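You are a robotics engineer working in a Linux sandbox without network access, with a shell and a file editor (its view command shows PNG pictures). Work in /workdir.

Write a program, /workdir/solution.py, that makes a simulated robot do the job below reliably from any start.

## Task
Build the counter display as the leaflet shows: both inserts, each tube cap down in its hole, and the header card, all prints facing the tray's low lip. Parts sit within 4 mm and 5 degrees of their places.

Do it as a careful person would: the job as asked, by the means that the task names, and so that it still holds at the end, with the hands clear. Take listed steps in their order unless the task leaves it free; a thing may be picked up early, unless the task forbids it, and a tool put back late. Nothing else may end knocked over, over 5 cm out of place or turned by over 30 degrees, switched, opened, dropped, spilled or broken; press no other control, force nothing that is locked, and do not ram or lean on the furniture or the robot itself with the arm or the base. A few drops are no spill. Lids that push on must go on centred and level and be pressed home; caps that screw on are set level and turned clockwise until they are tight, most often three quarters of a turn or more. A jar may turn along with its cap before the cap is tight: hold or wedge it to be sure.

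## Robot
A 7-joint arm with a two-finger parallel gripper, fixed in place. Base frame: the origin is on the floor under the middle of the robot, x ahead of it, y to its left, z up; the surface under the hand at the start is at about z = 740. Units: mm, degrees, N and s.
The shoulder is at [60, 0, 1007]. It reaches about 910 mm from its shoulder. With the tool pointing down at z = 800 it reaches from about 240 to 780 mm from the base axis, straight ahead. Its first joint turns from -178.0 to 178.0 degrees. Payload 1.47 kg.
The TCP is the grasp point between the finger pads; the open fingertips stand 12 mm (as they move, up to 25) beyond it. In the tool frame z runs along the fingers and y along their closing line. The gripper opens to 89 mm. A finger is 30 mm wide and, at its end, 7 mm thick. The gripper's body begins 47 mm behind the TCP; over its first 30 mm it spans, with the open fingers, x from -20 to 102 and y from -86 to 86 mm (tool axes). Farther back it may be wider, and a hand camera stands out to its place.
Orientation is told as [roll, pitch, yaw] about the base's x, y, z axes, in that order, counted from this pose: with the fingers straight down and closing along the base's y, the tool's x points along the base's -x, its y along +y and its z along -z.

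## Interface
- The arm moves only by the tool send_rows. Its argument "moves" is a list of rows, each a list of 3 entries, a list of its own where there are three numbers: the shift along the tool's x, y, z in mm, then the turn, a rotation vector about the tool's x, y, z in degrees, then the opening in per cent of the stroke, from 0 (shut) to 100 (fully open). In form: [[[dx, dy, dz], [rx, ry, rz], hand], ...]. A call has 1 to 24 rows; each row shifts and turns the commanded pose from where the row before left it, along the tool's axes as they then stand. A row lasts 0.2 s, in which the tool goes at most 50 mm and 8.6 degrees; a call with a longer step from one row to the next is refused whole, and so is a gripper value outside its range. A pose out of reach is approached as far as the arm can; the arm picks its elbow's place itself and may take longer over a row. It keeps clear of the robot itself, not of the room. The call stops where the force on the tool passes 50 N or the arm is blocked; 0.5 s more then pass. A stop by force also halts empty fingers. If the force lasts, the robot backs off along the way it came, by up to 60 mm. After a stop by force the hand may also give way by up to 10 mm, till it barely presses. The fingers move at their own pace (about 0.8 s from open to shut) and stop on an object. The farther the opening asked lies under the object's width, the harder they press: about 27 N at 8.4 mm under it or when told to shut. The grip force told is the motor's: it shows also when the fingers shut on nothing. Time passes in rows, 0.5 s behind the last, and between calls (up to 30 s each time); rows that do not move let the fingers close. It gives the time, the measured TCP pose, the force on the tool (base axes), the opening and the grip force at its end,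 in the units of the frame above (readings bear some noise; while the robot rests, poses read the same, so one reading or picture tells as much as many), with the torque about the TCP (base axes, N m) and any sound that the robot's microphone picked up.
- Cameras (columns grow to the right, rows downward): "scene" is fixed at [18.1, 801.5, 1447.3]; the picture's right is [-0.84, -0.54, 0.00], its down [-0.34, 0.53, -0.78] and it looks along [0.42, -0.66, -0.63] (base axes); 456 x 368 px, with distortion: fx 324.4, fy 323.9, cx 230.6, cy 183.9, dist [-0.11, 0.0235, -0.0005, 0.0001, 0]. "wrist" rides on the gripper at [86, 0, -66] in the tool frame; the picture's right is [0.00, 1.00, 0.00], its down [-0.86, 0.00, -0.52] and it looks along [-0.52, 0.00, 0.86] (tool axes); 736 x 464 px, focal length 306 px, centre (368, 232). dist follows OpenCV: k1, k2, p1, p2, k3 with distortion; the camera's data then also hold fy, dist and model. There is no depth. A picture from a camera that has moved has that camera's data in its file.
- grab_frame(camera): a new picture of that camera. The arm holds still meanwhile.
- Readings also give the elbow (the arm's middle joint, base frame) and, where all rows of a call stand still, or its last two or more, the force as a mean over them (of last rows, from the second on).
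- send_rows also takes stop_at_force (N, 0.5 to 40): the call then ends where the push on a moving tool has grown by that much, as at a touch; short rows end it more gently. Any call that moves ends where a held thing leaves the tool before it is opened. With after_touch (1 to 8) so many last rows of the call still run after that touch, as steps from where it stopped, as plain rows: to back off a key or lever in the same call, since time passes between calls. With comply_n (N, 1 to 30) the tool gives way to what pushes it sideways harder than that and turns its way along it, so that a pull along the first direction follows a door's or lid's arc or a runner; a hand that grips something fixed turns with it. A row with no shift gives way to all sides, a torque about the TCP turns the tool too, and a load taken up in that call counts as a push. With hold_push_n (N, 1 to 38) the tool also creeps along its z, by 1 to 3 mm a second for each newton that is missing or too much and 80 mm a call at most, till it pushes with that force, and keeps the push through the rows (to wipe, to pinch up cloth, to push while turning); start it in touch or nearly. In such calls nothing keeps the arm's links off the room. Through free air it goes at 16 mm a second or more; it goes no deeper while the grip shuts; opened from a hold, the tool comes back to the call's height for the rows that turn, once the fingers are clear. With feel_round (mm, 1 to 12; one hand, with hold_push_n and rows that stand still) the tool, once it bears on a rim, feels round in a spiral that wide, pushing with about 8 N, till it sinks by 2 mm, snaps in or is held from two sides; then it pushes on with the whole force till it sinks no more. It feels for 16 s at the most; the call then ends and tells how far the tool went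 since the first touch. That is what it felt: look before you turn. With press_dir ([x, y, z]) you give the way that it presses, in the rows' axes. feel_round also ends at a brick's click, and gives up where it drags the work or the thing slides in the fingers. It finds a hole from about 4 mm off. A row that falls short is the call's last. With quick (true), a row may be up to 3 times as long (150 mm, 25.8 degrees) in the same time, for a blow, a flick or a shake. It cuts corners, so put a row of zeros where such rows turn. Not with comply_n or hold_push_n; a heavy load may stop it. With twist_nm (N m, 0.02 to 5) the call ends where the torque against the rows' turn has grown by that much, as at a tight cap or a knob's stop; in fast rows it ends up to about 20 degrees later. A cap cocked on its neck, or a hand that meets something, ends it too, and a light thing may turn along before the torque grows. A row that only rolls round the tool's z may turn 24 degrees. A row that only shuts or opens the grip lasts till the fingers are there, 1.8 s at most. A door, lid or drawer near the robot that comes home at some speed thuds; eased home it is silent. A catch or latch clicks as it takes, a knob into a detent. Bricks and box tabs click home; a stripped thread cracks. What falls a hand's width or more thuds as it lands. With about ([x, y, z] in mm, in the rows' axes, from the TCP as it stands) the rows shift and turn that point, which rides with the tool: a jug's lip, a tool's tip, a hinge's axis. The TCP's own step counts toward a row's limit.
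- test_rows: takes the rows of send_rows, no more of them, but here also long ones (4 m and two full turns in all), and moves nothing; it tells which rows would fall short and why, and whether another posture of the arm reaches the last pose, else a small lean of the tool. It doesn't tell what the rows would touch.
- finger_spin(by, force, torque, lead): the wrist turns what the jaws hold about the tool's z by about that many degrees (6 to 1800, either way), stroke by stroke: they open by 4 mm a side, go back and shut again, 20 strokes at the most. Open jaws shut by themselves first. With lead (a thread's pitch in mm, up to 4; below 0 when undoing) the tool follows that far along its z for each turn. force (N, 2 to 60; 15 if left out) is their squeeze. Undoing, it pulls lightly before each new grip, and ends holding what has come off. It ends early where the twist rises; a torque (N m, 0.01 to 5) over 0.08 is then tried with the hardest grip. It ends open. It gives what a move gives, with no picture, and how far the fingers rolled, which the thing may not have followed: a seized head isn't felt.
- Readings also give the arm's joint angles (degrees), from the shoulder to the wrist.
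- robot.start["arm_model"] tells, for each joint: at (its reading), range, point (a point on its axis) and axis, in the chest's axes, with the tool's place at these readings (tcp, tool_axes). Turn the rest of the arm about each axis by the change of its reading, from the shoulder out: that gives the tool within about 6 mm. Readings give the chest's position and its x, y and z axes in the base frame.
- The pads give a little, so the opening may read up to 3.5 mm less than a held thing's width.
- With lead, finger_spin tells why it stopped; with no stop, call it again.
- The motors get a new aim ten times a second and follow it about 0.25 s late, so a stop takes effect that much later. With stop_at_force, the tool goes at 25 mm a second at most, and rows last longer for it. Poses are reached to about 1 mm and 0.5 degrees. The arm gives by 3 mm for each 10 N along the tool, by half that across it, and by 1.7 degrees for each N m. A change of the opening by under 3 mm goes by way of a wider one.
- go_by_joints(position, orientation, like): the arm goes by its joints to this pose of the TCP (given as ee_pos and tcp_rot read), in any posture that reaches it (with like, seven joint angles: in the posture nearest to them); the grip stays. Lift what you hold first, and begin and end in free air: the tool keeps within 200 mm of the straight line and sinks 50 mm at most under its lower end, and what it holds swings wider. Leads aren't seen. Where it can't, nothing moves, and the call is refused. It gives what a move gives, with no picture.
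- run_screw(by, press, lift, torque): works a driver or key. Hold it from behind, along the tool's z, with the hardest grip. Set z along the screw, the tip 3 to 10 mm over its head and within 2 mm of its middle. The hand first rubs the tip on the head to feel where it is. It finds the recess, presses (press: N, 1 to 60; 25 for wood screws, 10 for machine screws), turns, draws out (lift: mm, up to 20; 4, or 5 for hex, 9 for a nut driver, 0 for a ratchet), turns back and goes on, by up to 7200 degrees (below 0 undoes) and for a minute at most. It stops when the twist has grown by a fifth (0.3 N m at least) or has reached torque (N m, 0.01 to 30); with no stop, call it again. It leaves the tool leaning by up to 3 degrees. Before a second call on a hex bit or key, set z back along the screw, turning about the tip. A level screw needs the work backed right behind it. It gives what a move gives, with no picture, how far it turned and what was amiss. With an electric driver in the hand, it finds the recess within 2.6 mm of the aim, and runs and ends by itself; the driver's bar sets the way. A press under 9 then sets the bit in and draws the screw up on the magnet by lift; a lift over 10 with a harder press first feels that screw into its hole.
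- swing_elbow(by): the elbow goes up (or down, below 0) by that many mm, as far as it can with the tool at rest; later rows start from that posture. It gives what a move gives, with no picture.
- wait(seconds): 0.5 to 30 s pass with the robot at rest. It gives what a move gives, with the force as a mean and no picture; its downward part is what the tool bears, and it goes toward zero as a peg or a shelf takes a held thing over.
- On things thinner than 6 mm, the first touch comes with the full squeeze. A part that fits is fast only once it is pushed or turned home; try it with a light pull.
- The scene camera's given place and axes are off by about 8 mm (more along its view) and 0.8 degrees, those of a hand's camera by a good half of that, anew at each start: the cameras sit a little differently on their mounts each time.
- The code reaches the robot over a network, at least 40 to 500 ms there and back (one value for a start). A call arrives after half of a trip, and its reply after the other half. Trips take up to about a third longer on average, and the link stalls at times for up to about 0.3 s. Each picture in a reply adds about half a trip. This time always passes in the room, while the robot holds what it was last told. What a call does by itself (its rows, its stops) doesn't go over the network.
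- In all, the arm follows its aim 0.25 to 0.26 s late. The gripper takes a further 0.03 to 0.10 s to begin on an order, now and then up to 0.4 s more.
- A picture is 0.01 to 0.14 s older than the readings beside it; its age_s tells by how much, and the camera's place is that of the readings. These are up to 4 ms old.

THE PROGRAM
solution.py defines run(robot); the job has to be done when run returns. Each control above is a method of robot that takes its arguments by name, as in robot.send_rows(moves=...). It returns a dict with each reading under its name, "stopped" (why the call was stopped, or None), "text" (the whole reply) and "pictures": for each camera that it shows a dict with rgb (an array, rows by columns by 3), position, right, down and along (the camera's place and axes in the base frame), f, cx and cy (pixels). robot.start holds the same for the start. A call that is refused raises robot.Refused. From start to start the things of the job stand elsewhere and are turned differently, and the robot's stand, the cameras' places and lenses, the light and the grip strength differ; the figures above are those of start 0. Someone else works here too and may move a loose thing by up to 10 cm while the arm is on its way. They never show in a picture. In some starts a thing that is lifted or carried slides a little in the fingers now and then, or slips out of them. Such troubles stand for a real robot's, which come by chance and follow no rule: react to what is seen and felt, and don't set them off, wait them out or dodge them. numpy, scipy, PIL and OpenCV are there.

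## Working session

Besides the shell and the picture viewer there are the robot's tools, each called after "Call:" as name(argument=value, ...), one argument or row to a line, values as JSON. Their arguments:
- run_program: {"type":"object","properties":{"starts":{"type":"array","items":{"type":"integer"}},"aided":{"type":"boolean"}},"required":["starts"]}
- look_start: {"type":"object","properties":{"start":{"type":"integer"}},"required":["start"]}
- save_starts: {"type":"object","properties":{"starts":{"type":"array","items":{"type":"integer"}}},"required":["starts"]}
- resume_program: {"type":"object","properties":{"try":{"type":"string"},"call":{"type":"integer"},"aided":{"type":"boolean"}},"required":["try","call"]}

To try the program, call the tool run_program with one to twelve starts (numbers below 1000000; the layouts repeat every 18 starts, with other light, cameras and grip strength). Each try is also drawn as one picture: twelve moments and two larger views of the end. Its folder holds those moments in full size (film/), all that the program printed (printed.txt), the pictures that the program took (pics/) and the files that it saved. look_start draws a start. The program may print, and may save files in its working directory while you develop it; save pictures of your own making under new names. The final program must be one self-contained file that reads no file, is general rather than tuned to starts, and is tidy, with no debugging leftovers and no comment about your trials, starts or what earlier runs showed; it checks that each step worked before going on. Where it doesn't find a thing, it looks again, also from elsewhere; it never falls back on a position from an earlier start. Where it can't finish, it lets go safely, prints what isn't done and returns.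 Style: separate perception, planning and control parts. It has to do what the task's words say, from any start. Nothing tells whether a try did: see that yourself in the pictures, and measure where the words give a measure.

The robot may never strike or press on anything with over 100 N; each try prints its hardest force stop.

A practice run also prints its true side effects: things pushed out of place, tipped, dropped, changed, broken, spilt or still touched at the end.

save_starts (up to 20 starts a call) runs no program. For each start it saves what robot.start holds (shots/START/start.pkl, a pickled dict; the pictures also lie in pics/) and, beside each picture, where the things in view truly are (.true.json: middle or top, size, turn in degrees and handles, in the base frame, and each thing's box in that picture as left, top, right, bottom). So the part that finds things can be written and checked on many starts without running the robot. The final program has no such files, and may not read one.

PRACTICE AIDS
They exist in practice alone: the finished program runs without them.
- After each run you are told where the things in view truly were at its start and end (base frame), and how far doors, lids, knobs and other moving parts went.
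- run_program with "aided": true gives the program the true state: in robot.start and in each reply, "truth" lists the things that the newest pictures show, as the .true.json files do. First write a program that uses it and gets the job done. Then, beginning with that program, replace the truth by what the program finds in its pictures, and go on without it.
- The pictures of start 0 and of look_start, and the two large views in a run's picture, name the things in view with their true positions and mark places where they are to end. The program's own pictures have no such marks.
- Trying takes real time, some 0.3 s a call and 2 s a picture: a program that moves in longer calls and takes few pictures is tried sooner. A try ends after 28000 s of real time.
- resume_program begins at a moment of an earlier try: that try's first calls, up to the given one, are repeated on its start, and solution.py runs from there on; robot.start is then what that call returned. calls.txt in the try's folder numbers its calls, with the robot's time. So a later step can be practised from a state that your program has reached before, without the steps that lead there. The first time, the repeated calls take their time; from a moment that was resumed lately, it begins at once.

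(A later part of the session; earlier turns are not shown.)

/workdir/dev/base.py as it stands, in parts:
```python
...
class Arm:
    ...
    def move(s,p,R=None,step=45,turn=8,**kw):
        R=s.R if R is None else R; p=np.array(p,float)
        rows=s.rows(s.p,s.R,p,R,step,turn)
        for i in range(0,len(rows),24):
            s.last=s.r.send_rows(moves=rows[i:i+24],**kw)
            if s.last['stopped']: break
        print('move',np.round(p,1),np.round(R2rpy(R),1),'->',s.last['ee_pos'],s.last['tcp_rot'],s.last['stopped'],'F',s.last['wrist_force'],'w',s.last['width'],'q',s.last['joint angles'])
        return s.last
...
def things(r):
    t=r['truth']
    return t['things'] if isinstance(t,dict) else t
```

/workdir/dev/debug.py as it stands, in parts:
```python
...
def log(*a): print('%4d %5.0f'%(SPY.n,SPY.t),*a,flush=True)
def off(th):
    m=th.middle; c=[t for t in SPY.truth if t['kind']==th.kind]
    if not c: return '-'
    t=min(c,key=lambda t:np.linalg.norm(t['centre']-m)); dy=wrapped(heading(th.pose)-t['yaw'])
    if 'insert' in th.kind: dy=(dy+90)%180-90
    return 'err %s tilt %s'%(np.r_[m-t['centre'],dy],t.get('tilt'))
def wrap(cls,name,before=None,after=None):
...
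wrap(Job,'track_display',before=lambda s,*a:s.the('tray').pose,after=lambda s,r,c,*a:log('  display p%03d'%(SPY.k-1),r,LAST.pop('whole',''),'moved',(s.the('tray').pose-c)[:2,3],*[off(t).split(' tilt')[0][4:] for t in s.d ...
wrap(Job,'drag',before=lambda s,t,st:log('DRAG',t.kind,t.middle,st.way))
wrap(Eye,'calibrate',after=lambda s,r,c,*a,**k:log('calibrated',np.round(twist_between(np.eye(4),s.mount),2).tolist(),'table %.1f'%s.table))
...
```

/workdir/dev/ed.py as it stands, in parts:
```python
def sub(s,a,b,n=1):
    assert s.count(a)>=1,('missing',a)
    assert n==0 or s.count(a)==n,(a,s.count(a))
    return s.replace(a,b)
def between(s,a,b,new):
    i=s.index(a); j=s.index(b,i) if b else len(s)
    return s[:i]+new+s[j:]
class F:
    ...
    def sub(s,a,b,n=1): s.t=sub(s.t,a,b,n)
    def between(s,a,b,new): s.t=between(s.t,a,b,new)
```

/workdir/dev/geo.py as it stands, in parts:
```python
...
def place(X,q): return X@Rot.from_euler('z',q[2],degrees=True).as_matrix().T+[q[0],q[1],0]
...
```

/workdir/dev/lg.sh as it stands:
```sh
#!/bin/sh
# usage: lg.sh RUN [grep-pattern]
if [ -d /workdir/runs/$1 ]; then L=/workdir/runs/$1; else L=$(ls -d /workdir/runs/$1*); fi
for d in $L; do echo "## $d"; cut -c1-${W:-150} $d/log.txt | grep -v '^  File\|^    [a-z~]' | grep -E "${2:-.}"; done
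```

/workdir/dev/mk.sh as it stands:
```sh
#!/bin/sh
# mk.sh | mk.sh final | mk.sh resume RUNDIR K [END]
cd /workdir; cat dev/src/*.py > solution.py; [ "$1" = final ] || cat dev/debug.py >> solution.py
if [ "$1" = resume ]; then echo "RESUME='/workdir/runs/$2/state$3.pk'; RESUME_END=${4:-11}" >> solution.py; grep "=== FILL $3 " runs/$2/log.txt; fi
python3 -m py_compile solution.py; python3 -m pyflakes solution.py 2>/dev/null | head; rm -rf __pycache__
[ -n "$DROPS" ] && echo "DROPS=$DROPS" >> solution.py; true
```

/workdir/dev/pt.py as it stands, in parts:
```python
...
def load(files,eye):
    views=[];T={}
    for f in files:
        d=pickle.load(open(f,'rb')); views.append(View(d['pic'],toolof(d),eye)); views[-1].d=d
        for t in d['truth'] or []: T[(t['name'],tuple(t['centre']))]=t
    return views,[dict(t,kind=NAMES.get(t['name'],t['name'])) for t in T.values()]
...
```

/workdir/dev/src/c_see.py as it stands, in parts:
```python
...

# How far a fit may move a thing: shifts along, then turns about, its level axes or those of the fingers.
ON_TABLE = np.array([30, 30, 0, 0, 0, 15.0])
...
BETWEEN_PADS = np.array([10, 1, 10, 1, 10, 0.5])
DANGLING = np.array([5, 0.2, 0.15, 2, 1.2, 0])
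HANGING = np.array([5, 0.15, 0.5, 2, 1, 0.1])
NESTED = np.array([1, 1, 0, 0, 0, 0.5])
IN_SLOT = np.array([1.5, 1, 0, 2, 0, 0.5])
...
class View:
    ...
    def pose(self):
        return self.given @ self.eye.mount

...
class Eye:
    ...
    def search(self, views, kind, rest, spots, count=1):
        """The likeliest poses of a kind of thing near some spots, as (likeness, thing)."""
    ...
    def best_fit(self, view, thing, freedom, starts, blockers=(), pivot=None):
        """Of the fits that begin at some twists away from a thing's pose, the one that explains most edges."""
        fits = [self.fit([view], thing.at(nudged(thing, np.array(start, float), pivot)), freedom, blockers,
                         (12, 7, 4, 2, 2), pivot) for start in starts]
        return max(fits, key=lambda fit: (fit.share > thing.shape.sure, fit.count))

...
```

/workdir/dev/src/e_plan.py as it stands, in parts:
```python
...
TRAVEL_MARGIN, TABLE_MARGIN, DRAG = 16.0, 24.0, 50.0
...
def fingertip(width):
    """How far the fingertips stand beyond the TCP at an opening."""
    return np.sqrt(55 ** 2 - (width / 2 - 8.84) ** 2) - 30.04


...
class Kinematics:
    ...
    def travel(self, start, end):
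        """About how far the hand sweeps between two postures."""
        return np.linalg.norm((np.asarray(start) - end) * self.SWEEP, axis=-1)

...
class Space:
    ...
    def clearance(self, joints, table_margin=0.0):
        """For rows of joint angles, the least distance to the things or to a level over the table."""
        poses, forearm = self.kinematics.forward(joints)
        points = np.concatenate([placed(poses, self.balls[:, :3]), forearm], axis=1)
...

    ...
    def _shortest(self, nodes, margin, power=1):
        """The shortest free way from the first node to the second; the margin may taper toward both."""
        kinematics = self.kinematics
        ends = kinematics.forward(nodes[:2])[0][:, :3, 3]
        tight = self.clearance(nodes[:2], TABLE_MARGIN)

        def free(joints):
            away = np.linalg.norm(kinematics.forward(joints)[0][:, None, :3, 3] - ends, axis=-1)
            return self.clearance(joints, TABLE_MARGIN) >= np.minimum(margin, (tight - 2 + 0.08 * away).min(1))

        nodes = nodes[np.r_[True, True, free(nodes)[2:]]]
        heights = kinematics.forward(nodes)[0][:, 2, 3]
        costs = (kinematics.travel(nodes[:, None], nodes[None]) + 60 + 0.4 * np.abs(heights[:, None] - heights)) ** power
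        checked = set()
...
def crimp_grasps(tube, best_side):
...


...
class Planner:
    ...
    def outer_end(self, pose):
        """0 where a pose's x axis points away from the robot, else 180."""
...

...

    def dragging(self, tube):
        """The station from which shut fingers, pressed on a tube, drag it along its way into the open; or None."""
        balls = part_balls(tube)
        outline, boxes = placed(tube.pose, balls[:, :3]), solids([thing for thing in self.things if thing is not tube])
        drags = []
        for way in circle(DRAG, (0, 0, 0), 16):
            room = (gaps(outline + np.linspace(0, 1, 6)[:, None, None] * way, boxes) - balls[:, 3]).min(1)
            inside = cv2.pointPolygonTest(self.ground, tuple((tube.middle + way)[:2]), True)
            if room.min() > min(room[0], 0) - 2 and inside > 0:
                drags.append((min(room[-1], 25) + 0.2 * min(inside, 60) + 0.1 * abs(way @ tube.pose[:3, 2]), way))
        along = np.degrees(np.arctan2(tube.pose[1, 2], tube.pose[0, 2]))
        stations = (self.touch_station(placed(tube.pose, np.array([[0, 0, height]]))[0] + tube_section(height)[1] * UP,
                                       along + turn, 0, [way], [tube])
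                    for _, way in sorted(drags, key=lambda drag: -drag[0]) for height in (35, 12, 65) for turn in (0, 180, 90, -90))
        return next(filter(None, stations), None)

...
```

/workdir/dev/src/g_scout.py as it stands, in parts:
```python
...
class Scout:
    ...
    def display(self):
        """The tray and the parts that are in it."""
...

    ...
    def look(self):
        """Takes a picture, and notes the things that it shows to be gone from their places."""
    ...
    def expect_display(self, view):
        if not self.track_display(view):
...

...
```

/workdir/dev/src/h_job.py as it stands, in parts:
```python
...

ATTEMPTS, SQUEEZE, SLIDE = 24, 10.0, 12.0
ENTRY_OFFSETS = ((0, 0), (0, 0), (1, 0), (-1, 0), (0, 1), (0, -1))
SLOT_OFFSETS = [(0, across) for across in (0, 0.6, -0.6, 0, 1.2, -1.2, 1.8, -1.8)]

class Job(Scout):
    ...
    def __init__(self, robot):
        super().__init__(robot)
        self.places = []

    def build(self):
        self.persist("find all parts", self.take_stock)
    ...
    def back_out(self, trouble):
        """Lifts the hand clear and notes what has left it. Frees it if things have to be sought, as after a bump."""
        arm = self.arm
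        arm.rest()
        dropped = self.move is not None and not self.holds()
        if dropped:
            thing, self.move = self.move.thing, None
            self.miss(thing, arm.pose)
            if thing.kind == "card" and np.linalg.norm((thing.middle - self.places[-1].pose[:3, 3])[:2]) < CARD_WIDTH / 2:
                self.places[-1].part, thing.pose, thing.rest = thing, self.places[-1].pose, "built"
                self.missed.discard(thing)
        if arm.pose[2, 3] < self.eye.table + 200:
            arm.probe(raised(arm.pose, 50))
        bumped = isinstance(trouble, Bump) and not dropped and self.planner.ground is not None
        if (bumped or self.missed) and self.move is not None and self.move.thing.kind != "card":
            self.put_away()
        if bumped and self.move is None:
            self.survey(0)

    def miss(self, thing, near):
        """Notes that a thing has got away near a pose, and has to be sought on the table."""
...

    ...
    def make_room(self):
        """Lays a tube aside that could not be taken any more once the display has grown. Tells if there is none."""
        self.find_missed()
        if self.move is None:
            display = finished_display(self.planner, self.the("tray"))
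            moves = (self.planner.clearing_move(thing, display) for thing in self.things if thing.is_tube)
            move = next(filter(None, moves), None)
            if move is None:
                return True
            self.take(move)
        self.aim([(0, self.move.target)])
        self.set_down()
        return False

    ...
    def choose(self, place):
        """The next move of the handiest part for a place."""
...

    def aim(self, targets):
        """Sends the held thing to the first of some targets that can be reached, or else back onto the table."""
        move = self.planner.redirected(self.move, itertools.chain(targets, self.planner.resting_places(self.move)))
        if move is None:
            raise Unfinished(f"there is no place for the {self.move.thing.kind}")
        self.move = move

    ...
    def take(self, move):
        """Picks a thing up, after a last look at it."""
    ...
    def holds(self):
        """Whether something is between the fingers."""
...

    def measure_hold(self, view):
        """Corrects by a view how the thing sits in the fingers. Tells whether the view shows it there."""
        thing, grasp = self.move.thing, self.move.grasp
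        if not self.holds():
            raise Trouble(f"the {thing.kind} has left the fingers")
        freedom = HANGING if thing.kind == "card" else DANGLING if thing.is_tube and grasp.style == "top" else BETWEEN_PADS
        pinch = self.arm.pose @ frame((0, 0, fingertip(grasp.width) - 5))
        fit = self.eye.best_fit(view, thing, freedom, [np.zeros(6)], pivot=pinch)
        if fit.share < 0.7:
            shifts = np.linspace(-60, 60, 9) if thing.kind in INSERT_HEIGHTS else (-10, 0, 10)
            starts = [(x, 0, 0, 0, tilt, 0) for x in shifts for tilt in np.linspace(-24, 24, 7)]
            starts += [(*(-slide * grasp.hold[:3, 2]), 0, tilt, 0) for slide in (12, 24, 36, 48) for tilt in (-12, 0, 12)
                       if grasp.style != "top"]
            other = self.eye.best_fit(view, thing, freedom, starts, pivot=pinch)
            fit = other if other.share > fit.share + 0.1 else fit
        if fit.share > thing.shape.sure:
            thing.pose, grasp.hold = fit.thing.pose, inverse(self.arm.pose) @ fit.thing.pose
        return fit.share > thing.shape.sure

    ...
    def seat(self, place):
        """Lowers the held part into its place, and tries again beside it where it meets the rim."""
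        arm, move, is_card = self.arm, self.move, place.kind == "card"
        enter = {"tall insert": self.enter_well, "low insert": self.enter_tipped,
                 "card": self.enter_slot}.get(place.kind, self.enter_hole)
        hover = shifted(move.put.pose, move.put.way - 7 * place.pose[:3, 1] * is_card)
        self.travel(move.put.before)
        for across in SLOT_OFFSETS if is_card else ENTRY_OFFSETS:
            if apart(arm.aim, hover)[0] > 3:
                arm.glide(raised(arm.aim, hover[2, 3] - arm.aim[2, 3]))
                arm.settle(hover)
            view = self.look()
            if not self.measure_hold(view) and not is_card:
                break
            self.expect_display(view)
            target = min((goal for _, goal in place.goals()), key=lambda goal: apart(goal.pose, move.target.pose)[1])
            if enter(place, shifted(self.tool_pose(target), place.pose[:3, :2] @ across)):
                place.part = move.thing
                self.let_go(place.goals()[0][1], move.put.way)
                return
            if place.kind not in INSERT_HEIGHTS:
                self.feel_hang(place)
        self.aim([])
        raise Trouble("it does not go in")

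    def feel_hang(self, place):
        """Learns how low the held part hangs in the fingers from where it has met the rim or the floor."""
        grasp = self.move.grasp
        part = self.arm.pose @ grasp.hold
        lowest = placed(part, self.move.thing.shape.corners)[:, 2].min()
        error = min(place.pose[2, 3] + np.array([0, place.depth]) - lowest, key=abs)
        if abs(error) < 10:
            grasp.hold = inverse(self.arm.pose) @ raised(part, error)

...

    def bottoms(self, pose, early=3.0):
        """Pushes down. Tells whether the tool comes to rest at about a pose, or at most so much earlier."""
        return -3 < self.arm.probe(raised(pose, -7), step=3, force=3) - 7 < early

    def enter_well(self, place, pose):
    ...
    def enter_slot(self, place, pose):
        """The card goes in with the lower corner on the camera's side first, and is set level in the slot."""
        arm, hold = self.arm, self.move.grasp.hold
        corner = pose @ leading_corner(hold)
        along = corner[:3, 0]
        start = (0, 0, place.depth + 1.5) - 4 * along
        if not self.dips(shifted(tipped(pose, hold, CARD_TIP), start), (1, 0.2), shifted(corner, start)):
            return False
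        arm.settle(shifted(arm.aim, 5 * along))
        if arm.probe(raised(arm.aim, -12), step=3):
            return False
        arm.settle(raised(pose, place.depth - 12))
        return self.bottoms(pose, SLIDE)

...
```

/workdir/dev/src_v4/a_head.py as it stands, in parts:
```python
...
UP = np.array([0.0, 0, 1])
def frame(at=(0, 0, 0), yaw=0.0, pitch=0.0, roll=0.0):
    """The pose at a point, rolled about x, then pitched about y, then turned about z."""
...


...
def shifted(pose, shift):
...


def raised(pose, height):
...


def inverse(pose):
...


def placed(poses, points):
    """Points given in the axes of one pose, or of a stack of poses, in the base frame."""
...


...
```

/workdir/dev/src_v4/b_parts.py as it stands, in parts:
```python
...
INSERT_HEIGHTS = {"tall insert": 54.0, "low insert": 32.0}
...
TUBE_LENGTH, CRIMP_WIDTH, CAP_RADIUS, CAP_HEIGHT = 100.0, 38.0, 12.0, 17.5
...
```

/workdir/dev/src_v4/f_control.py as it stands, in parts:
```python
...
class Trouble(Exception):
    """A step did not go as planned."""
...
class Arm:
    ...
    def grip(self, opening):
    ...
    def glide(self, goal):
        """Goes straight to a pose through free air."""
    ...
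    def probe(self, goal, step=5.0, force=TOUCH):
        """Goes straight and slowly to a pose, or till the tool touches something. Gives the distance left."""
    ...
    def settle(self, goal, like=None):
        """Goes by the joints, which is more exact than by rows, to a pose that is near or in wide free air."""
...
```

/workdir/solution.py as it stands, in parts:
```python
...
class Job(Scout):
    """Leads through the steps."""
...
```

```bash
cd /workdir; python3 - <<'E'
import re,glob,numpy as np
rows=[];cards=[]
for f in sorted(glob.glob('runs/02[3-9]_*/log.txt')+glob.glob('runs/03*/log.txt')):
    kind=None
    for l in open(f):
        m=re.search(r'take (\w+ ?\w*) (\w+) \[.*-> (\w+) .*\] (\w+) cost',l)
        if m: kind=m.groups(); first=True
        m=re.search(r'took w ([\d.]+)',l)
        if m: w0=float(m.group(1))
        m=re.search(r'hold p(\d+) (\w+) ([\d.]+) \[(.*?)\] err \[(.*?)\] tilt (\d+) w ([\d.]+)',l)
        if m and kind and first:
            first=False
            e=np.array(m.group(5).split(),float); t=np.array(m.group(4).split(),float)
            if 'tube' in kind[0] and kind[3]=='top': rows.append((w0,float(m.group(7)),e[2],np.hypot(*e[:2]),t[0],t[2],t[4],int(m.group(6))))
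            if kind[0].startswith('card'): cards.append((f[5:17],m.group(1),t,e,m.group(6)))
R=np.array(rows); np.set_printoptions(precision=1,suppress=True,linewidth=150)
s=np.abs(R[:,2])>1.5
print(len(R),s.sum()); print('no slide: dw',np.percentile(R[~s,0]-R[~s,1],[0,2,10,50,90,98,100]),'w0',np.percentile(R[:,0],[0,5,50,95,100]),'xy err',np.percentile(R[~s,3],[50,90,100]))
print(R[s][np.argsort(R[s,2])])
for c in cards: print(*c)
E
```

```text
205 17
no slide: dw [-0.1  0.   0.   0.   0.   0.   0.6] w0 [5.4 5.8 6.  6.5 7.7] xy err [0.8 1.3 1.8]
[[ 7.7  7.7 -1.7  1.1 -3.6  0.8  0.6  5. ]
 [ 5.5  5.5  2.6  0.4  2.7 -0.3  1.8  2. ]
 [ 6.4  5.5  2.6  1.2 -1.   0.  -0.7  0. ]
 [ 6.3  5.5  2.9  1.6  0.6  0.   0.8  0. ]
 [ 6.2  4.8  4.2  2.8 -1.1  0.  -1.4  0. ]
 [ 6.1  5.2  4.2  1.9 -1.1  0.  -1.   1. ]
 [ 6.   4.9  4.3  2.5 -1.3  0.  -1.1  0. ]
 [ 6.2  5.3  4.3  3.4  1.6  0.   1.1  0. ]
 [ 5.7  4.7  4.5  2.4  3.2  0.   0.8  0. ]
 [ 5.9  4.9  4.7  2.   1.5  0.   0.9  0. ]
 [ 6.1  4.8  4.8  2.4  0.5  0.   1.2  0. ]
 [ 6.6  4.8  5.1  2.5  1.2  0.   1.3  0. ]
 [ 5.9  5.   5.1  2.5  1.5  0.   0.9  0. ]
 [ 6.2  4.8  5.3  2.6  1.6  0.   1.2  0. ]
 [ 5.4  4.4  5.7  3.6  2.6  0.   0.9  0. ]
 [ 6.1  4.1  5.8  3.7  1.8  0.   1.2  0. ]
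 [ 5.8  3.9  7.9  3.3  2.7  0.   1.1  0. ]]
024_start1/l 092 [-1.4  0.4 -0.8  0.1  0.6 -0.1] [ 0.6 -0.6 -0.2  0.1] 0
024_start40/ 073 [ 1.2 -0.2 -0.2 -0.1 -0.5 -0.1] [-0.   0.3  0.4 -0.6] 0
025_start36/ 090 [-1.2  0.5 -0.1  0.1  0.3  0. ] [ 0.1 -0.5  0.  -0.4] 0
025_start41/ 082 [-0.7  0.1 -0.   0.1  0.3 -0. ] [-0.2 -0.1  0.3  0.4] 0
025_start44/ 110 [-4.8  0.3 -0.5  0.1  1.3 -0. ] [-0.  -0.7  3.8  0.4] 1
030_start45/ 099 [ 0.4  0.2 -0.   0.  -0.1  0. ] [ 0.3 -0.1 -0.1 -0.1] 0
030_start46/ 069 [ 0.7  0.3  0.2  0.1 -0.1  0. ] [ 0.1 -0.5  0.8 -0.2] 0
030_start47/ 076 [ 2.1  0.4  0.1  0.1 -0.1 -0. ] [ 0.  -0.1  0.6 -0.2] 0
030_start48/ 062 [-6.6  0.2 -0.9  0.1  1.8  0. ] [ 3.7  1.5 -0.1 -0.1] 0
030_start48/ 077 [-7.9  0.2 -1.2  0.1  1.9  0.1] [ 4.2  0.7 -1.2 -0.1] 0
030_start49/ 079 [ 1.4  0.3 -0.1  0.1 -0.3 -0. ] [0.4 0.8 1.3 0.4] 0
031_start37/ 077 [-0.6  0.2 -0.1  0.   0.1 -0. ] [-0.4 -0.3 -0.5  0.2] 0
031_start48/ 061 [ 0.4  0.2  0.2  0.1  0.1 -0. ] [ 0.4 -0.3  0.6 -0. ] 0
031_start50/ 068 [-1.1  0.3 -0.1  0.1  0.2  0. ] [ 0.  -0.3  0.1  0.1] 0
031_start53/ 075 [ 0.5 -0.1  0.2 -0.  -0.2 -0. ] [ 0.2 -0.2  0.4 -0.4] 0
032_start36/ 071 [-7.8  0.4 -0.7  0.1  2.  -0. ] [-0.5 -0.5  6.8  0.5] 2
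032_start36/ 092 [ 4.3  0.1 -0.4  0.  -1.3 -0. ] [-0.3  1.1  3.8 -0.2] 1
032_start42/ 069 [ 0.6 -0.   0.   0.  -0.1 -0. ] [-0.  -0.  -0.2 -0.3] 0
032_start43/ 065 [ 1.  -0.1  0.2 -0.  -0.2  0. ] [-0.   0.5  0.3 -0.2] 0
032_start51/ 074 [ 1.7  0.3 -0.1  0.1 -0.5  0. ] [ 0.7  0.3 -0.7 -0.3] 0
032_start52/ 062 [-1.1  0.6  0.2  0.2  0.3  0. ] [-0.3 -0.3  0.3  0.1] 0
032_start53/ 070 [-1.1  0.2 -0.1  0.   0.1 -0. ] [-0.6  0.3 -0.2  0.3] 0
```

```bash
cd /workdir; python3 - <<'E'
import re,glob,numpy as np,pickle
exec(open('/workdir/dev/pt.py').read())
n=0;takes={}
for f in sorted(glob.glob('runs/02[3-5]_*/log.txt')+glob.glob('runs/03*/log.txt')):
    d=f[:-8]; k=-1; out=[]
    try: tray=[t for t in pickle.load(open(d+'/state0.pk','rb'))['things'] if t[0]=='tray'][0][1]
    except Exception: continue
    n+=1; L=open(f).read().split('\n')
    for i,l in enumerate(L):
        m=re.search(r'=== FILL (\d+)',l)
        if m: k=int(m.group(1))
        m=re.search(r'take (\w+ ?\w*) (\w+) \[(.*?)\] -> (\w+) .*\] (\w+) cost',l)
        if m: kind=m.groups(); t0=int(l.split()[1])
        if 'took w' in l: t0=int(l.split()[1]); key=kind[0].split()[-1]+kind[3][0]; takes[key]=takes.get(key,0)+1
        m=re.search(r'left the tool.*?\[(.*?)\]',l)
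        if m:
            p=np.array(eval(m.group(1))); q=placed(inverse(tray),p[None])[0]; o=np.array(kind[2].split(),float)
            out.append('%d:%s%s t%d d%d%s'%(k,kind[0].split()[-1][:4],kind[3][0],int(l.split()[1])-t0,np.linalg.norm((p-o)[:2]),' OVER' if abs(q[0])<130 and abs(q[1])<95 else ''))
    print(d[5:],' | '.join(out))
print(n,takes)
E
```

```text
Traceback (most recent call last):
  File "<stdin>", line 14, in <module>
NameError: name 'kind' is not defined
```

```bash
cd /workdir; cat > dev/drops.py <<'E'
import re,glob,numpy as np,pickle
exec(open('/workdir/dev/pt.py').read())
n=0;takes={}
for f in sorted(sum([glob.glob('runs/%s_*/log.txt'%g) for g in sys.argv[1:]],[])):
    d=f[:-8]; k=-1; out=[]; kind=None
    try: tray=[t for t in pickle.load(open(d+'/state0.pk','rb'))['things'] if t[0]=='tray'][0][1]
    except Exception: continue
    n+=1; L=open(f).read().split('\n')
    for i,l in enumerate(L):
        m=re.search(r'=== FILL (\d+)',l)
        if m: k=int(m.group(1))
        m=re.search(r'take (\w+ ?\w*) (\w+) \[(.*?)\] -> (\w+) .*\] (\w+) cost',l)
        if m: kind=m.groups(); t0=int(l.split()[1])
        if kind is None: continue
        if 'took w' in l: t0=int(l.split()[1]); key=kind[0].split()[-1]+kind[3][0]; takes[key]=takes.get(key,0)+1
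        m=re.search(r'left the tool.*?\[(.*?)\]',l)
        if m:
            p=np.array(eval(m.group(1))); q=placed(inverse(tray),p[None])[0]; o=np.array(kind[2].split(),float)
            out.append('%d:%s%s t%d d%d%s'%(k,kind[0].split()[-1][:4],kind[3][0],int(l.split()[1])-t0,np.linalg.norm((p-o)[:2]),' OVER' if abs(q[0])<130 and abs(q[1])<95 else ''))
    print(d[5:],' | '.join(out))
print(n,takes)
E
python3 dev/drops.py 024 025 030 031 032
```

```text
024_start1 4:tubeb t2 d186 OVER | 9:tubeb t3 d305 OVER
024_start40 8:tubeb t3 d2
025_start36 2:tubeu t6 d126 | 6:tubeb t3 d137 | 6:tubeb t1 d1 | 7:tubeb t2 d1
025_start41 2:tubeu t2 d12 | 2:tubeu t11 d17 | 7:tubeu t6 d21
025_start42 
025_start43 5:tubeu t2 d1 | 6:tubeu t3 d47 | 6:tubel t2 d44
025_start44 6:tubeb t1 d2 | 6:tubeu t1 d1 | 6:tubeu t20 d0 | 7:tubeu t12 d0 | 7:tubeu t14 d0 | 7:tubeu t2 d57 | 7:tubeu t1 d3 | 8:tubeu t13 d10
030_start45 1:inseu t4 d189 | 3:tubeb t2 d67 | 3:tubeb t1 d2 | 5:tubeb t3 d237 OVER
030_start46 
030_start47 
030_start48 
030_start49 
030_start50 9:tubeb t47 d304
031_start37 
031_start48 
031_start50 3:tubeu t3 d74
031_start51 4:tubeu t6 d88
031_start52 
031_start53 
032_start36 3:tubeb t2 d113 | 9:tubeu t4 d35 | 10:cardb t1 d25
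032_start42 
032_start43 3:tubeu t4 d73
032_start51 5:tubeb t3 d66 | 7:tubeb t1 d0
032_start52 
032_start53 
25 {'tubel': 57, 'insertb': 53, 'insertu': 9, 'tubeu': 206, 'tubeb': 207, 'tubea': 1, 'cardb': 23}
```

```bash
cd /workdir; cp -r dev/src dev/src_v5; python3 - <<'E'
exec(open('/workdir/dev/ed.py').read())
with F('e_plan') as f:
    f.sub('''        tight = self.clearance(nodes[:2], TABLE_MARGIN)
''','''        tight = self.clearance(nodes[:2], TABLE_MARGIN) - 2
''')
    f.sub('''            return self.clearance(joints, TABLE_MARGIN) >= np.minimum(margin, (tight - 2 + 0.08 * away).min(1))
''','''            taper = np.minimum(tight + 0.5 * away, np.maximum(tight, 0) + 0.08 * away)
            return self.clearance(joints, TABLE_MARGIN) >= np.minimum(margin, taper.min(1))
''')
    f.sub('''    def dragging(self, tube):''','''    def pinching(self, tube):
        """The station at which the fingers can close on a built tube's crimp, however that is turned; or None."""
        space = self.space(CRIMP_WIDTH + 6, without=[tube])
        grasps = sorted(crimp_grasps(tube, self.outer_end(tube.pose)), key=lambda grasp: grasp.cost)
        return next(filter(None, (self.station(grasp.pose, [30 * UP], space) for grasp in grasps)), None)

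    def dragging(self, tube):''')
with F('c_see') as f:
    f.sub('''HANGING = np.array([5, 0.15, 0.5, 2, 1, 0.1])
''','''GRIPPED = np.array([3, 0.15, 0, 2, 0, 0.1])
HANGING = np.array([0.25, 0.15, 8, 2, 3, 0.1])
''')
    f.sub("its level axes or those of the fingers.","its level axes or those of the pinch.")
with F('h_job') as f:
    f.sub('''ATTEMPTS, SQUEEZE, SLIDE = 24, 10.0, 12.0
''','''ATTEMPTS, SQUEEZE, SLIDE = 24, 10.0, 12.0
CRIMP_TAPER = 0.25
''')
    f.sub('''        self.places = []

''','''        self.places, self.jostled = [], set()
        self.gap = 0.0

''')
    f.sub('''        self.missed.discard(thing)
        arm.glide(shifted(pose, move.pick.way))
''','''        self.missed.discard(thing)
        self.gap = arm.width
        if thing.kind == "card":
            self.measure_hold(self.look(), GRIPPED)
        arm.glide(shifted(pose, move.pick.way))
''')
    f.between('    def measure_hold(self, view):','        if fit.share < 0.7:','''    def measure_hold(self, view, freedom=None):
        """Corrects by a view how the thing sits in the fingers. Tells whether the view shows it there.

        A view hardly shows how far a tube has slid down, but the fingers then close on a thinner part.
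        """
        thing, grasp = self.move.thing, self.move.grasp
        if not self.holds():
            raise Trouble(f"the {thing.kind} has left the fingers")
        dangling = thing.is_tube and grasp.style == "top"
        if dangling:
            grasp.hold, self.gap = grasp.hold @ frame((self.arm.width - self.gap) / CRIMP_TAPER * UP), self.arm.width
            thing.pose = self.arm.pose @ grasp.hold
        if freedom is None:
            freedom = HANGING if thing.kind == "card" else DANGLING if dangling else BETWEEN_PADS
        pinch = self.arm.pose @ frame((0, 0, fingertip(grasp.width) - 5))
        if grasp.style == "top":
            pinch[:3, :3] = thing.pose[:3, :3]
        fit = self.eye.best_fit(view, thing, freedom, [np.zeros(6)], pivot=pinch)
''')
    f.sub('''            if place.kind not in INSERT_HEIGHTS:
                self.feel_hang(place)''','''            if move.thing.is_tube:
                self.feel_hang(place)''')
    f.sub('"""Learns how low the held part hangs','"""Learns how low the held tube hangs')
    f.sub('''    def bottoms(self, pose, early=3.0):
        """Pushes down. Tells whether the tool comes to rest at about a pose, or at most so much earlier."""
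        return -3 < self.arm.probe(raised(pose, -7), step=3, force=3) - 7 < early
''','''    def bottoms(self, pose, early=3.0, late=3.0):
        """Pushes down. Tells whether the tool comes to rest at a pose, or at most so much earlier or later."""
        return 4 < self.arm.probe(raised(pose, -late - 4), step=3, force=3) < 4 + late + early
''')
    f.sub('''        arm.settle(raised(pose, place.depth - 12))
        return self.bottoms(pose, SLIDE)''','''        arm.settle(raised(pose, place.depth - 12))
        return self.bottoms(pose, place.depth - 16, 6)''')
    f.sub('''            self.miss(thing, arm.pose)
            if thing.kind == "card" and''','''            self.miss(thing, arm.pose)
            self.jostled |= {part for part in self.display() if part.is_tube and np.linalg.norm((part.middle - thing.middle)[:2]) < 110}
            if thing.kind == "card" and''')
    f.sub('''        if self.move is None:
            self.take(self.choose(place))
        target''','''        if self.move is None and self.jostled:
            self.straighten(min(self.jostled, key=self.things.index))
            return False
        if self.move is None:
            self.take(self.choose(place))
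        target''')
    f.sub('''    def aim(self, targets):''','''    def straighten(self, tube):
        """Turns a built tube, which a dropped part may have hit, back in its hole by pinching its crimp."""
        arm, station = self.arm, self.planner.pinching(tube)
        if station is not None:
            arm.grip(CRIMP_WIDTH + 6)
            self.travel(station.before)
            self.expect_display(self.look())
            station = self.planner.pinching(tube)
        self.jostled.discard(tube)
        if station is not None:
            if not arm.probe(raised(station.pose, 2)):
                arm.settle(station.pose)
                arm.grip(0)
                arm.grip(22)
            arm.glide(shifted(station.pose, station.way))

    def aim(self, targets):''')
E
cat dev/ed.py; grep -n "ATTEMPTS" dev/src/*.py
```

```text
def sub(s,a,b,n=1):
    assert s.count(a)>=1,('missing',a)
    assert n==0 or s.count(a)==n,(a,s.count(a))
    return s.replace(a,b)
def between(s,a,b,new):
    i=s.index(a); j=s.index(b,i) if b else len(s)
    return s[:i]+new+s[j:]
class F:
    def __init__(s,name): s.p='/workdir/dev/'+(name if '.' in name else 'src/'+name+'.py')
    def __enter__(s): s.t=open(s.p).read(); return s
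    def __exit__(s,e,*a):
        if e is None: open(s.p,'w').write(s.t)
    def sub(s,a,b,n=1): s.t=sub(s.t,a,b,n)
    def between(s,a,b,new): s.t=between(s.t,a,b,new)
dev/src/h_job.py:7:ATTEMPTS, SQUEEZE, SLIDE = 24, 10.0, 12.0
dev/src/h_job.py:56:        for _ in range(ATTEMPTS):
```

```bash
cd /workdir; python3 - <<'E'
exec(open('/workdir/dev/ed.py').read())
with F('h_job') as f:
    f.sub('''        if self.move is None and self.jostled:
            self.straighten(min(self.jostled, key=self.things.index))
            return False
''','''        while self.move is None and self.jostled and place.kind == "card":
            self.straighten(self.jostled.pop())
''')
    f.between('    def straighten(self, tube):','    def aim(self, targets):','''    def straighten(self, tube):
        """Turns a built tube, which a dropped part may have hit, back in its hole by pinching its crimp."""
        arm, station = self.arm, self.planner.pinching(tube)
        if station is not None:
            arm.grip(CRIMP_WIDTH + 6)
            self.travel(station.before)
            self.expect_display(self.look())
            station = self.planner.pinching(tube)
        if station is not None and not arm.probe(raised(station.pose, 2)):
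            arm.settle(station.pose)
            arm.grip(0)
            arm.grip(22)
        arm.glide(raised(arm.aim, 30))

''')
with F('debug.py') as f:
    f.sub("wrap(Job,'drag',","wrap(Job,'straighten',after=lambda s,r,c,t:log('STRAIGHTEN',t.kind,off(t)))\nwrap(Job,'drag',")
E
dev/mk.sh; grep -n "FILL 10" runs/032_start36/log.txt; dev/mk.sh resume 032_start36 10; cat >> solution.py <<'E'
_f=Job.fill
def _ff(s,p):
    s.jostled|={t for t in s.things if t.is_tube}; _f(s,p)
Job.fill=_ff
E
```

```text
187: 562   935 === FILL 10 card [ 0.  58.7  4. ]
 562   935 === FILL 10 card [ 0.  58.7  4. ]
```

Call:
resume_program(
  try="032_start36",
  call=562,
  aided=true,
)

```text
start 36: the program ran to its end; ended at 1105 s after 116 calls; force stops 0; side effects: none; picture: runs/033_start36/film.png
truly, at the start (base frame, mm): display tray middle [526.0, 145.0, 759.0], turned 89.0 degrees; tall display insert middle [532.0, 418.0, 767.0], turned 97.0 degrees; low display insert middle [425.0, 373.0, 756.0], turned -92.0 degrees; header card middle [622.0, -160.0, 848.0], turned -130.0 degrees; body cream travel tube middle [368.0, 531.0, 748.0], turned -82.0 degrees; body cream travel tube middle [312.0, -141.0, 748.0], turned -85.0 degrees; foot balm travel tube middle [309.0, 340.0, 748.0], turned -90.0 degrees; foot balm travel tube middle [406.0, -322.0, 748.0], turned -64.0 degrees; foot balm travel tube middle [370.0, -8.0, 748.0], turned -85.0 degrees; hand cream travel tube middle [321.0, 442.0, 748.0], turned -92.0 degrees; hand cream travel tube middle [323.0, -220.0, 748.0], turned -78.0 degrees; hand cream travel tube middle [288.0, 200.0, 748.0], turned -103.0 degrees
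truly, at the end (base frame, mm): display tray middle [527.0, 145.0, 759.0], turned 89.0 degrees; tall display insert middle [501.0, 145.0, 771.0], turned 89.0 degrees; low display insert middle [557.0, 144.0, 760.0], turned -91.0 degrees; header card middle [465.0, 147.0, 844.0], turned 89.0 degrees; body cream travel tube middle [568.0, 381.0, 748.0], turned 105.0 degrees; body cream travel tube middle [498.0, 75.0, 830.0], turned 89.0 degrees; foot balm travel tube middle [502.0, 215.0, 830.0], turned 89.0 degrees; foot balm travel tube middle [556.0, 73.0, 808.0], turned 89.0 degrees; foot balm travel tube middle [502.0, 168.0, 830.0], turned 89.0 degrees; hand cream travel tube middle [557.0, 168.0, 808.0], turned 89.0 degrees; hand cream travel tube middle [352.0, -224.0, 748.0], turned 109.0 degrees; hand cream travel tube middle [423.0, 157.0, 748.0], turned -159.0 degrees; display leaflet middle [749.0, 293.0, 873.0], turned -81.0 degrees
[] troubles 0 finds 0 misfits 0
calls 116 pics 12 sim 1104 real 86 cpu 11  END card [3.4, 0.0, 2.0] rest [47.1, 0.0, 0.0]
```

```bash
cd /workdir; W=190 dev/lg.sh 033_start36; python3 - <<'E'
import pickle
d=pickle.load(open('/workdir/runs/033_start36/p000.pkl','rb')); print([(t['kind'],t['centre']) for t in d['truth']])
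E
```

```text
## /workdir/runs/033_start36
   0     0 === FILL 10 card [ 0.  58.7  4. ]
   5   944   display p000 True (np.int64(214), np.float64(0.75)) moved [ 0.9 -0.2] [ 0.2 -0.7  0.3  0.1] [-0.4  0.   0.3  0. ] [-0.   0.3  0.3 -0.2]
  10   952 STRAIGHTEN pink tube err [-0.4  0.9  0.3 -0.1] tilt 0
  15   957   display p001 True (np.int64(312), np.float64(0.88)) moved [-0.1  0.4] [ 0.1 -0.3  0.3 -0.1] [0.3 0.4 0.3 0. ] [0.7 0.4 0.3 0. ]
  20   965 STRAIGHTEN green tube err [ 1.1 -0.2  0.3 -0.2] tilt 0
  25   971   display p002 True (np.int64(116), np.float64(0.69)) moved [0.  0.1] [ 0.1 -0.2  0.3 -0.1] [-0.5  0.3  0.3 -0. ] [-0.6  0.6  0.3  0.1]
  30   978 STRAIGHTEN cream tube err [1.2 0.2 0.3 0.1] tilt 0
  35   984   display p003 True (np.int64(145), np.float64(0.72)) moved [-0.3  0.1] [-0.1 -0.1  0.3 -0.1] [-0.2 -0.1  0.3  0.1] [0.1 0.4 0.3 0.1]
  40   992 STRAIGHTEN pink tube err [-0.3  0.8  0.3 -0. ] tilt 0
  45   997   display p004 True (np.int64(228), np.float64(0.88)) moved [0.1 0.1] [-0.1 -0.   0.3 -0.1] [0.  0.8 0.3 0. ] [0.4 0.3 0.3 0.1]
  50  1005 STRAIGHTEN green tube err [  0.8 -47.1   0.3  -0.1] tilt 0
  55  1011   display p005 True (np.int64(276), np.float64(0.93)) moved [ 0.4 -0.4] [ 0.3 -0.4  0.3 -0. ] [-0.2  0.   0.3 -0.1] [ 0.   0.2  0.3 -0.1]
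  60  1019 STRAIGHTEN pink tube err [-1.1  0.9  0.3  0.2] tilt 0
  65  1024   display p006 True (np.int64(198), np.float64(0.9)) moved [0.1 0. ] [ 0.5 -0.4  0.3 -0.1] [-0.2 -0.1  0.3 -0.1] [-0.1 -0.   0.3 -0.2]
  70  1032 STRAIGHTEN cream tube err [ 2.4 46.8  0.3  0.2] tilt 0
  75  1038   display p007 True (np.int64(251), np.float64(0.75)) moved [-0.8 -0.5] [-0.3 -0.9  0.3 -0.2] [ 0.   0.1  0.3 -0.1] [ 0.3  0.4  0.3 -0.1]
  80  1046 STRAIGHTEN green tube err [ 2.7 46.6  0.3  0. ] tilt 0
  80  1046 take card upright [ 622.6 -160.   848.2] -> built [468.  145.3 844.3] top cost 10/0/20
  85  1058   refit p008 card True 0.60 moved [-0.4 -0.9  0.3] err [ 0.  -0.8  0.2 -0. ] tilt 2
  91  1065   hold p009 True 0.72 [-0.5  0.3  0.   0.1  0.  -0. ] err [-0.3 -0.7 -0.2 -0.2] tilt 2 w 2.8
  92  1066   took w 2.8
  99  1079   hold p010 True 0.99 [-7.   0.  -3.1 -0.   2.2  0. ] err [-0.4 -0.2  3.  -0.1] tilt 2 w 2.8
  99  1079   display p010 True (np.int64(149), np.float64(0.7)) moved [0.7 0.6] [ 0.4 -0.2  0.3  0. ] [-0.5 -0.3  0.3 -0.1] [-0.1 -0.5  0.3 -0. ]
 107  1089   dips True [ 0.1  0.1 -4.3] n 8 [-1.0, 0.1, 0.0] [0.0, 0.02, -0.02]
 111  1096    stop: stopped in row 9: the force on the [469.1, 120.4, 951.8] [-0.5, -0.3, 0.9] [0.06, 0.0, -0.02] w 2.8
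 111  1096   bottoms True 2.8
 111  1096   enter True at [-0.  -0.6  2.8] [-0.5, -0.3, 0.9] [0.06, 0.0, -0.02]
 115  1100   display p011 True (np.int64(219), np.float64(0.75)) moved [-0.7 -0.1] [-0.4 -0.4  0.3  0. ] [ 3.3 -1.6  0.3  0.2] [-0.7 -0.8  0.3  0. ]
 115  1100   refit p011 card True 0.94 moved [ 0.3  0.9 -0.1] err [-0.4 -0.7  0.2  0.1] tilt 2
 115  1100   confirm True err [-0.4 -0.7  0.2  0.1] tilt 2
[('tray', [527.0, 145.0, 759.0]), ('tall insert', [501.0, 145.0, 771.0]), ('low insert', [557.0, 144.0, 760.0]), ('card', [622.0, -160.0, 848.0]), ('cream tube', [568.0, 381.0, 748.0]), ('cream tube', [498.0, 75.0, 830.0]), ('pink tube', [502.0, 215.0, 830.0]), ('pink tube', [556.0, 73.0, 808.0]), ('pink tube', [502.0, 168.0, 830.0]), ('green tube', [557.0, 168.0, 808.0]), ('green tube', [352.0, -224.0, 748.0]), ('green tube', [423.0, 157.0, 748.0]), ('leaflet', [749.0, 293.0, 873.0]), ('block', [624.0, -162.0, 757.0])]
```

```bash
cd /workdir; dev/mk.sh; tail -3 solution.py | cut -c1-100
```

```text
            else: err=''
    L=open('log.txt').read(); print([l for l in L.split('\n') if l.startswith('Stopped')],'troubles'
    print('calls',SPY.n,'pics',SPY.k,'sim %.0f real %.0f cpu %.0f'%(SPY.t,time.time()-t0,time.proces
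```

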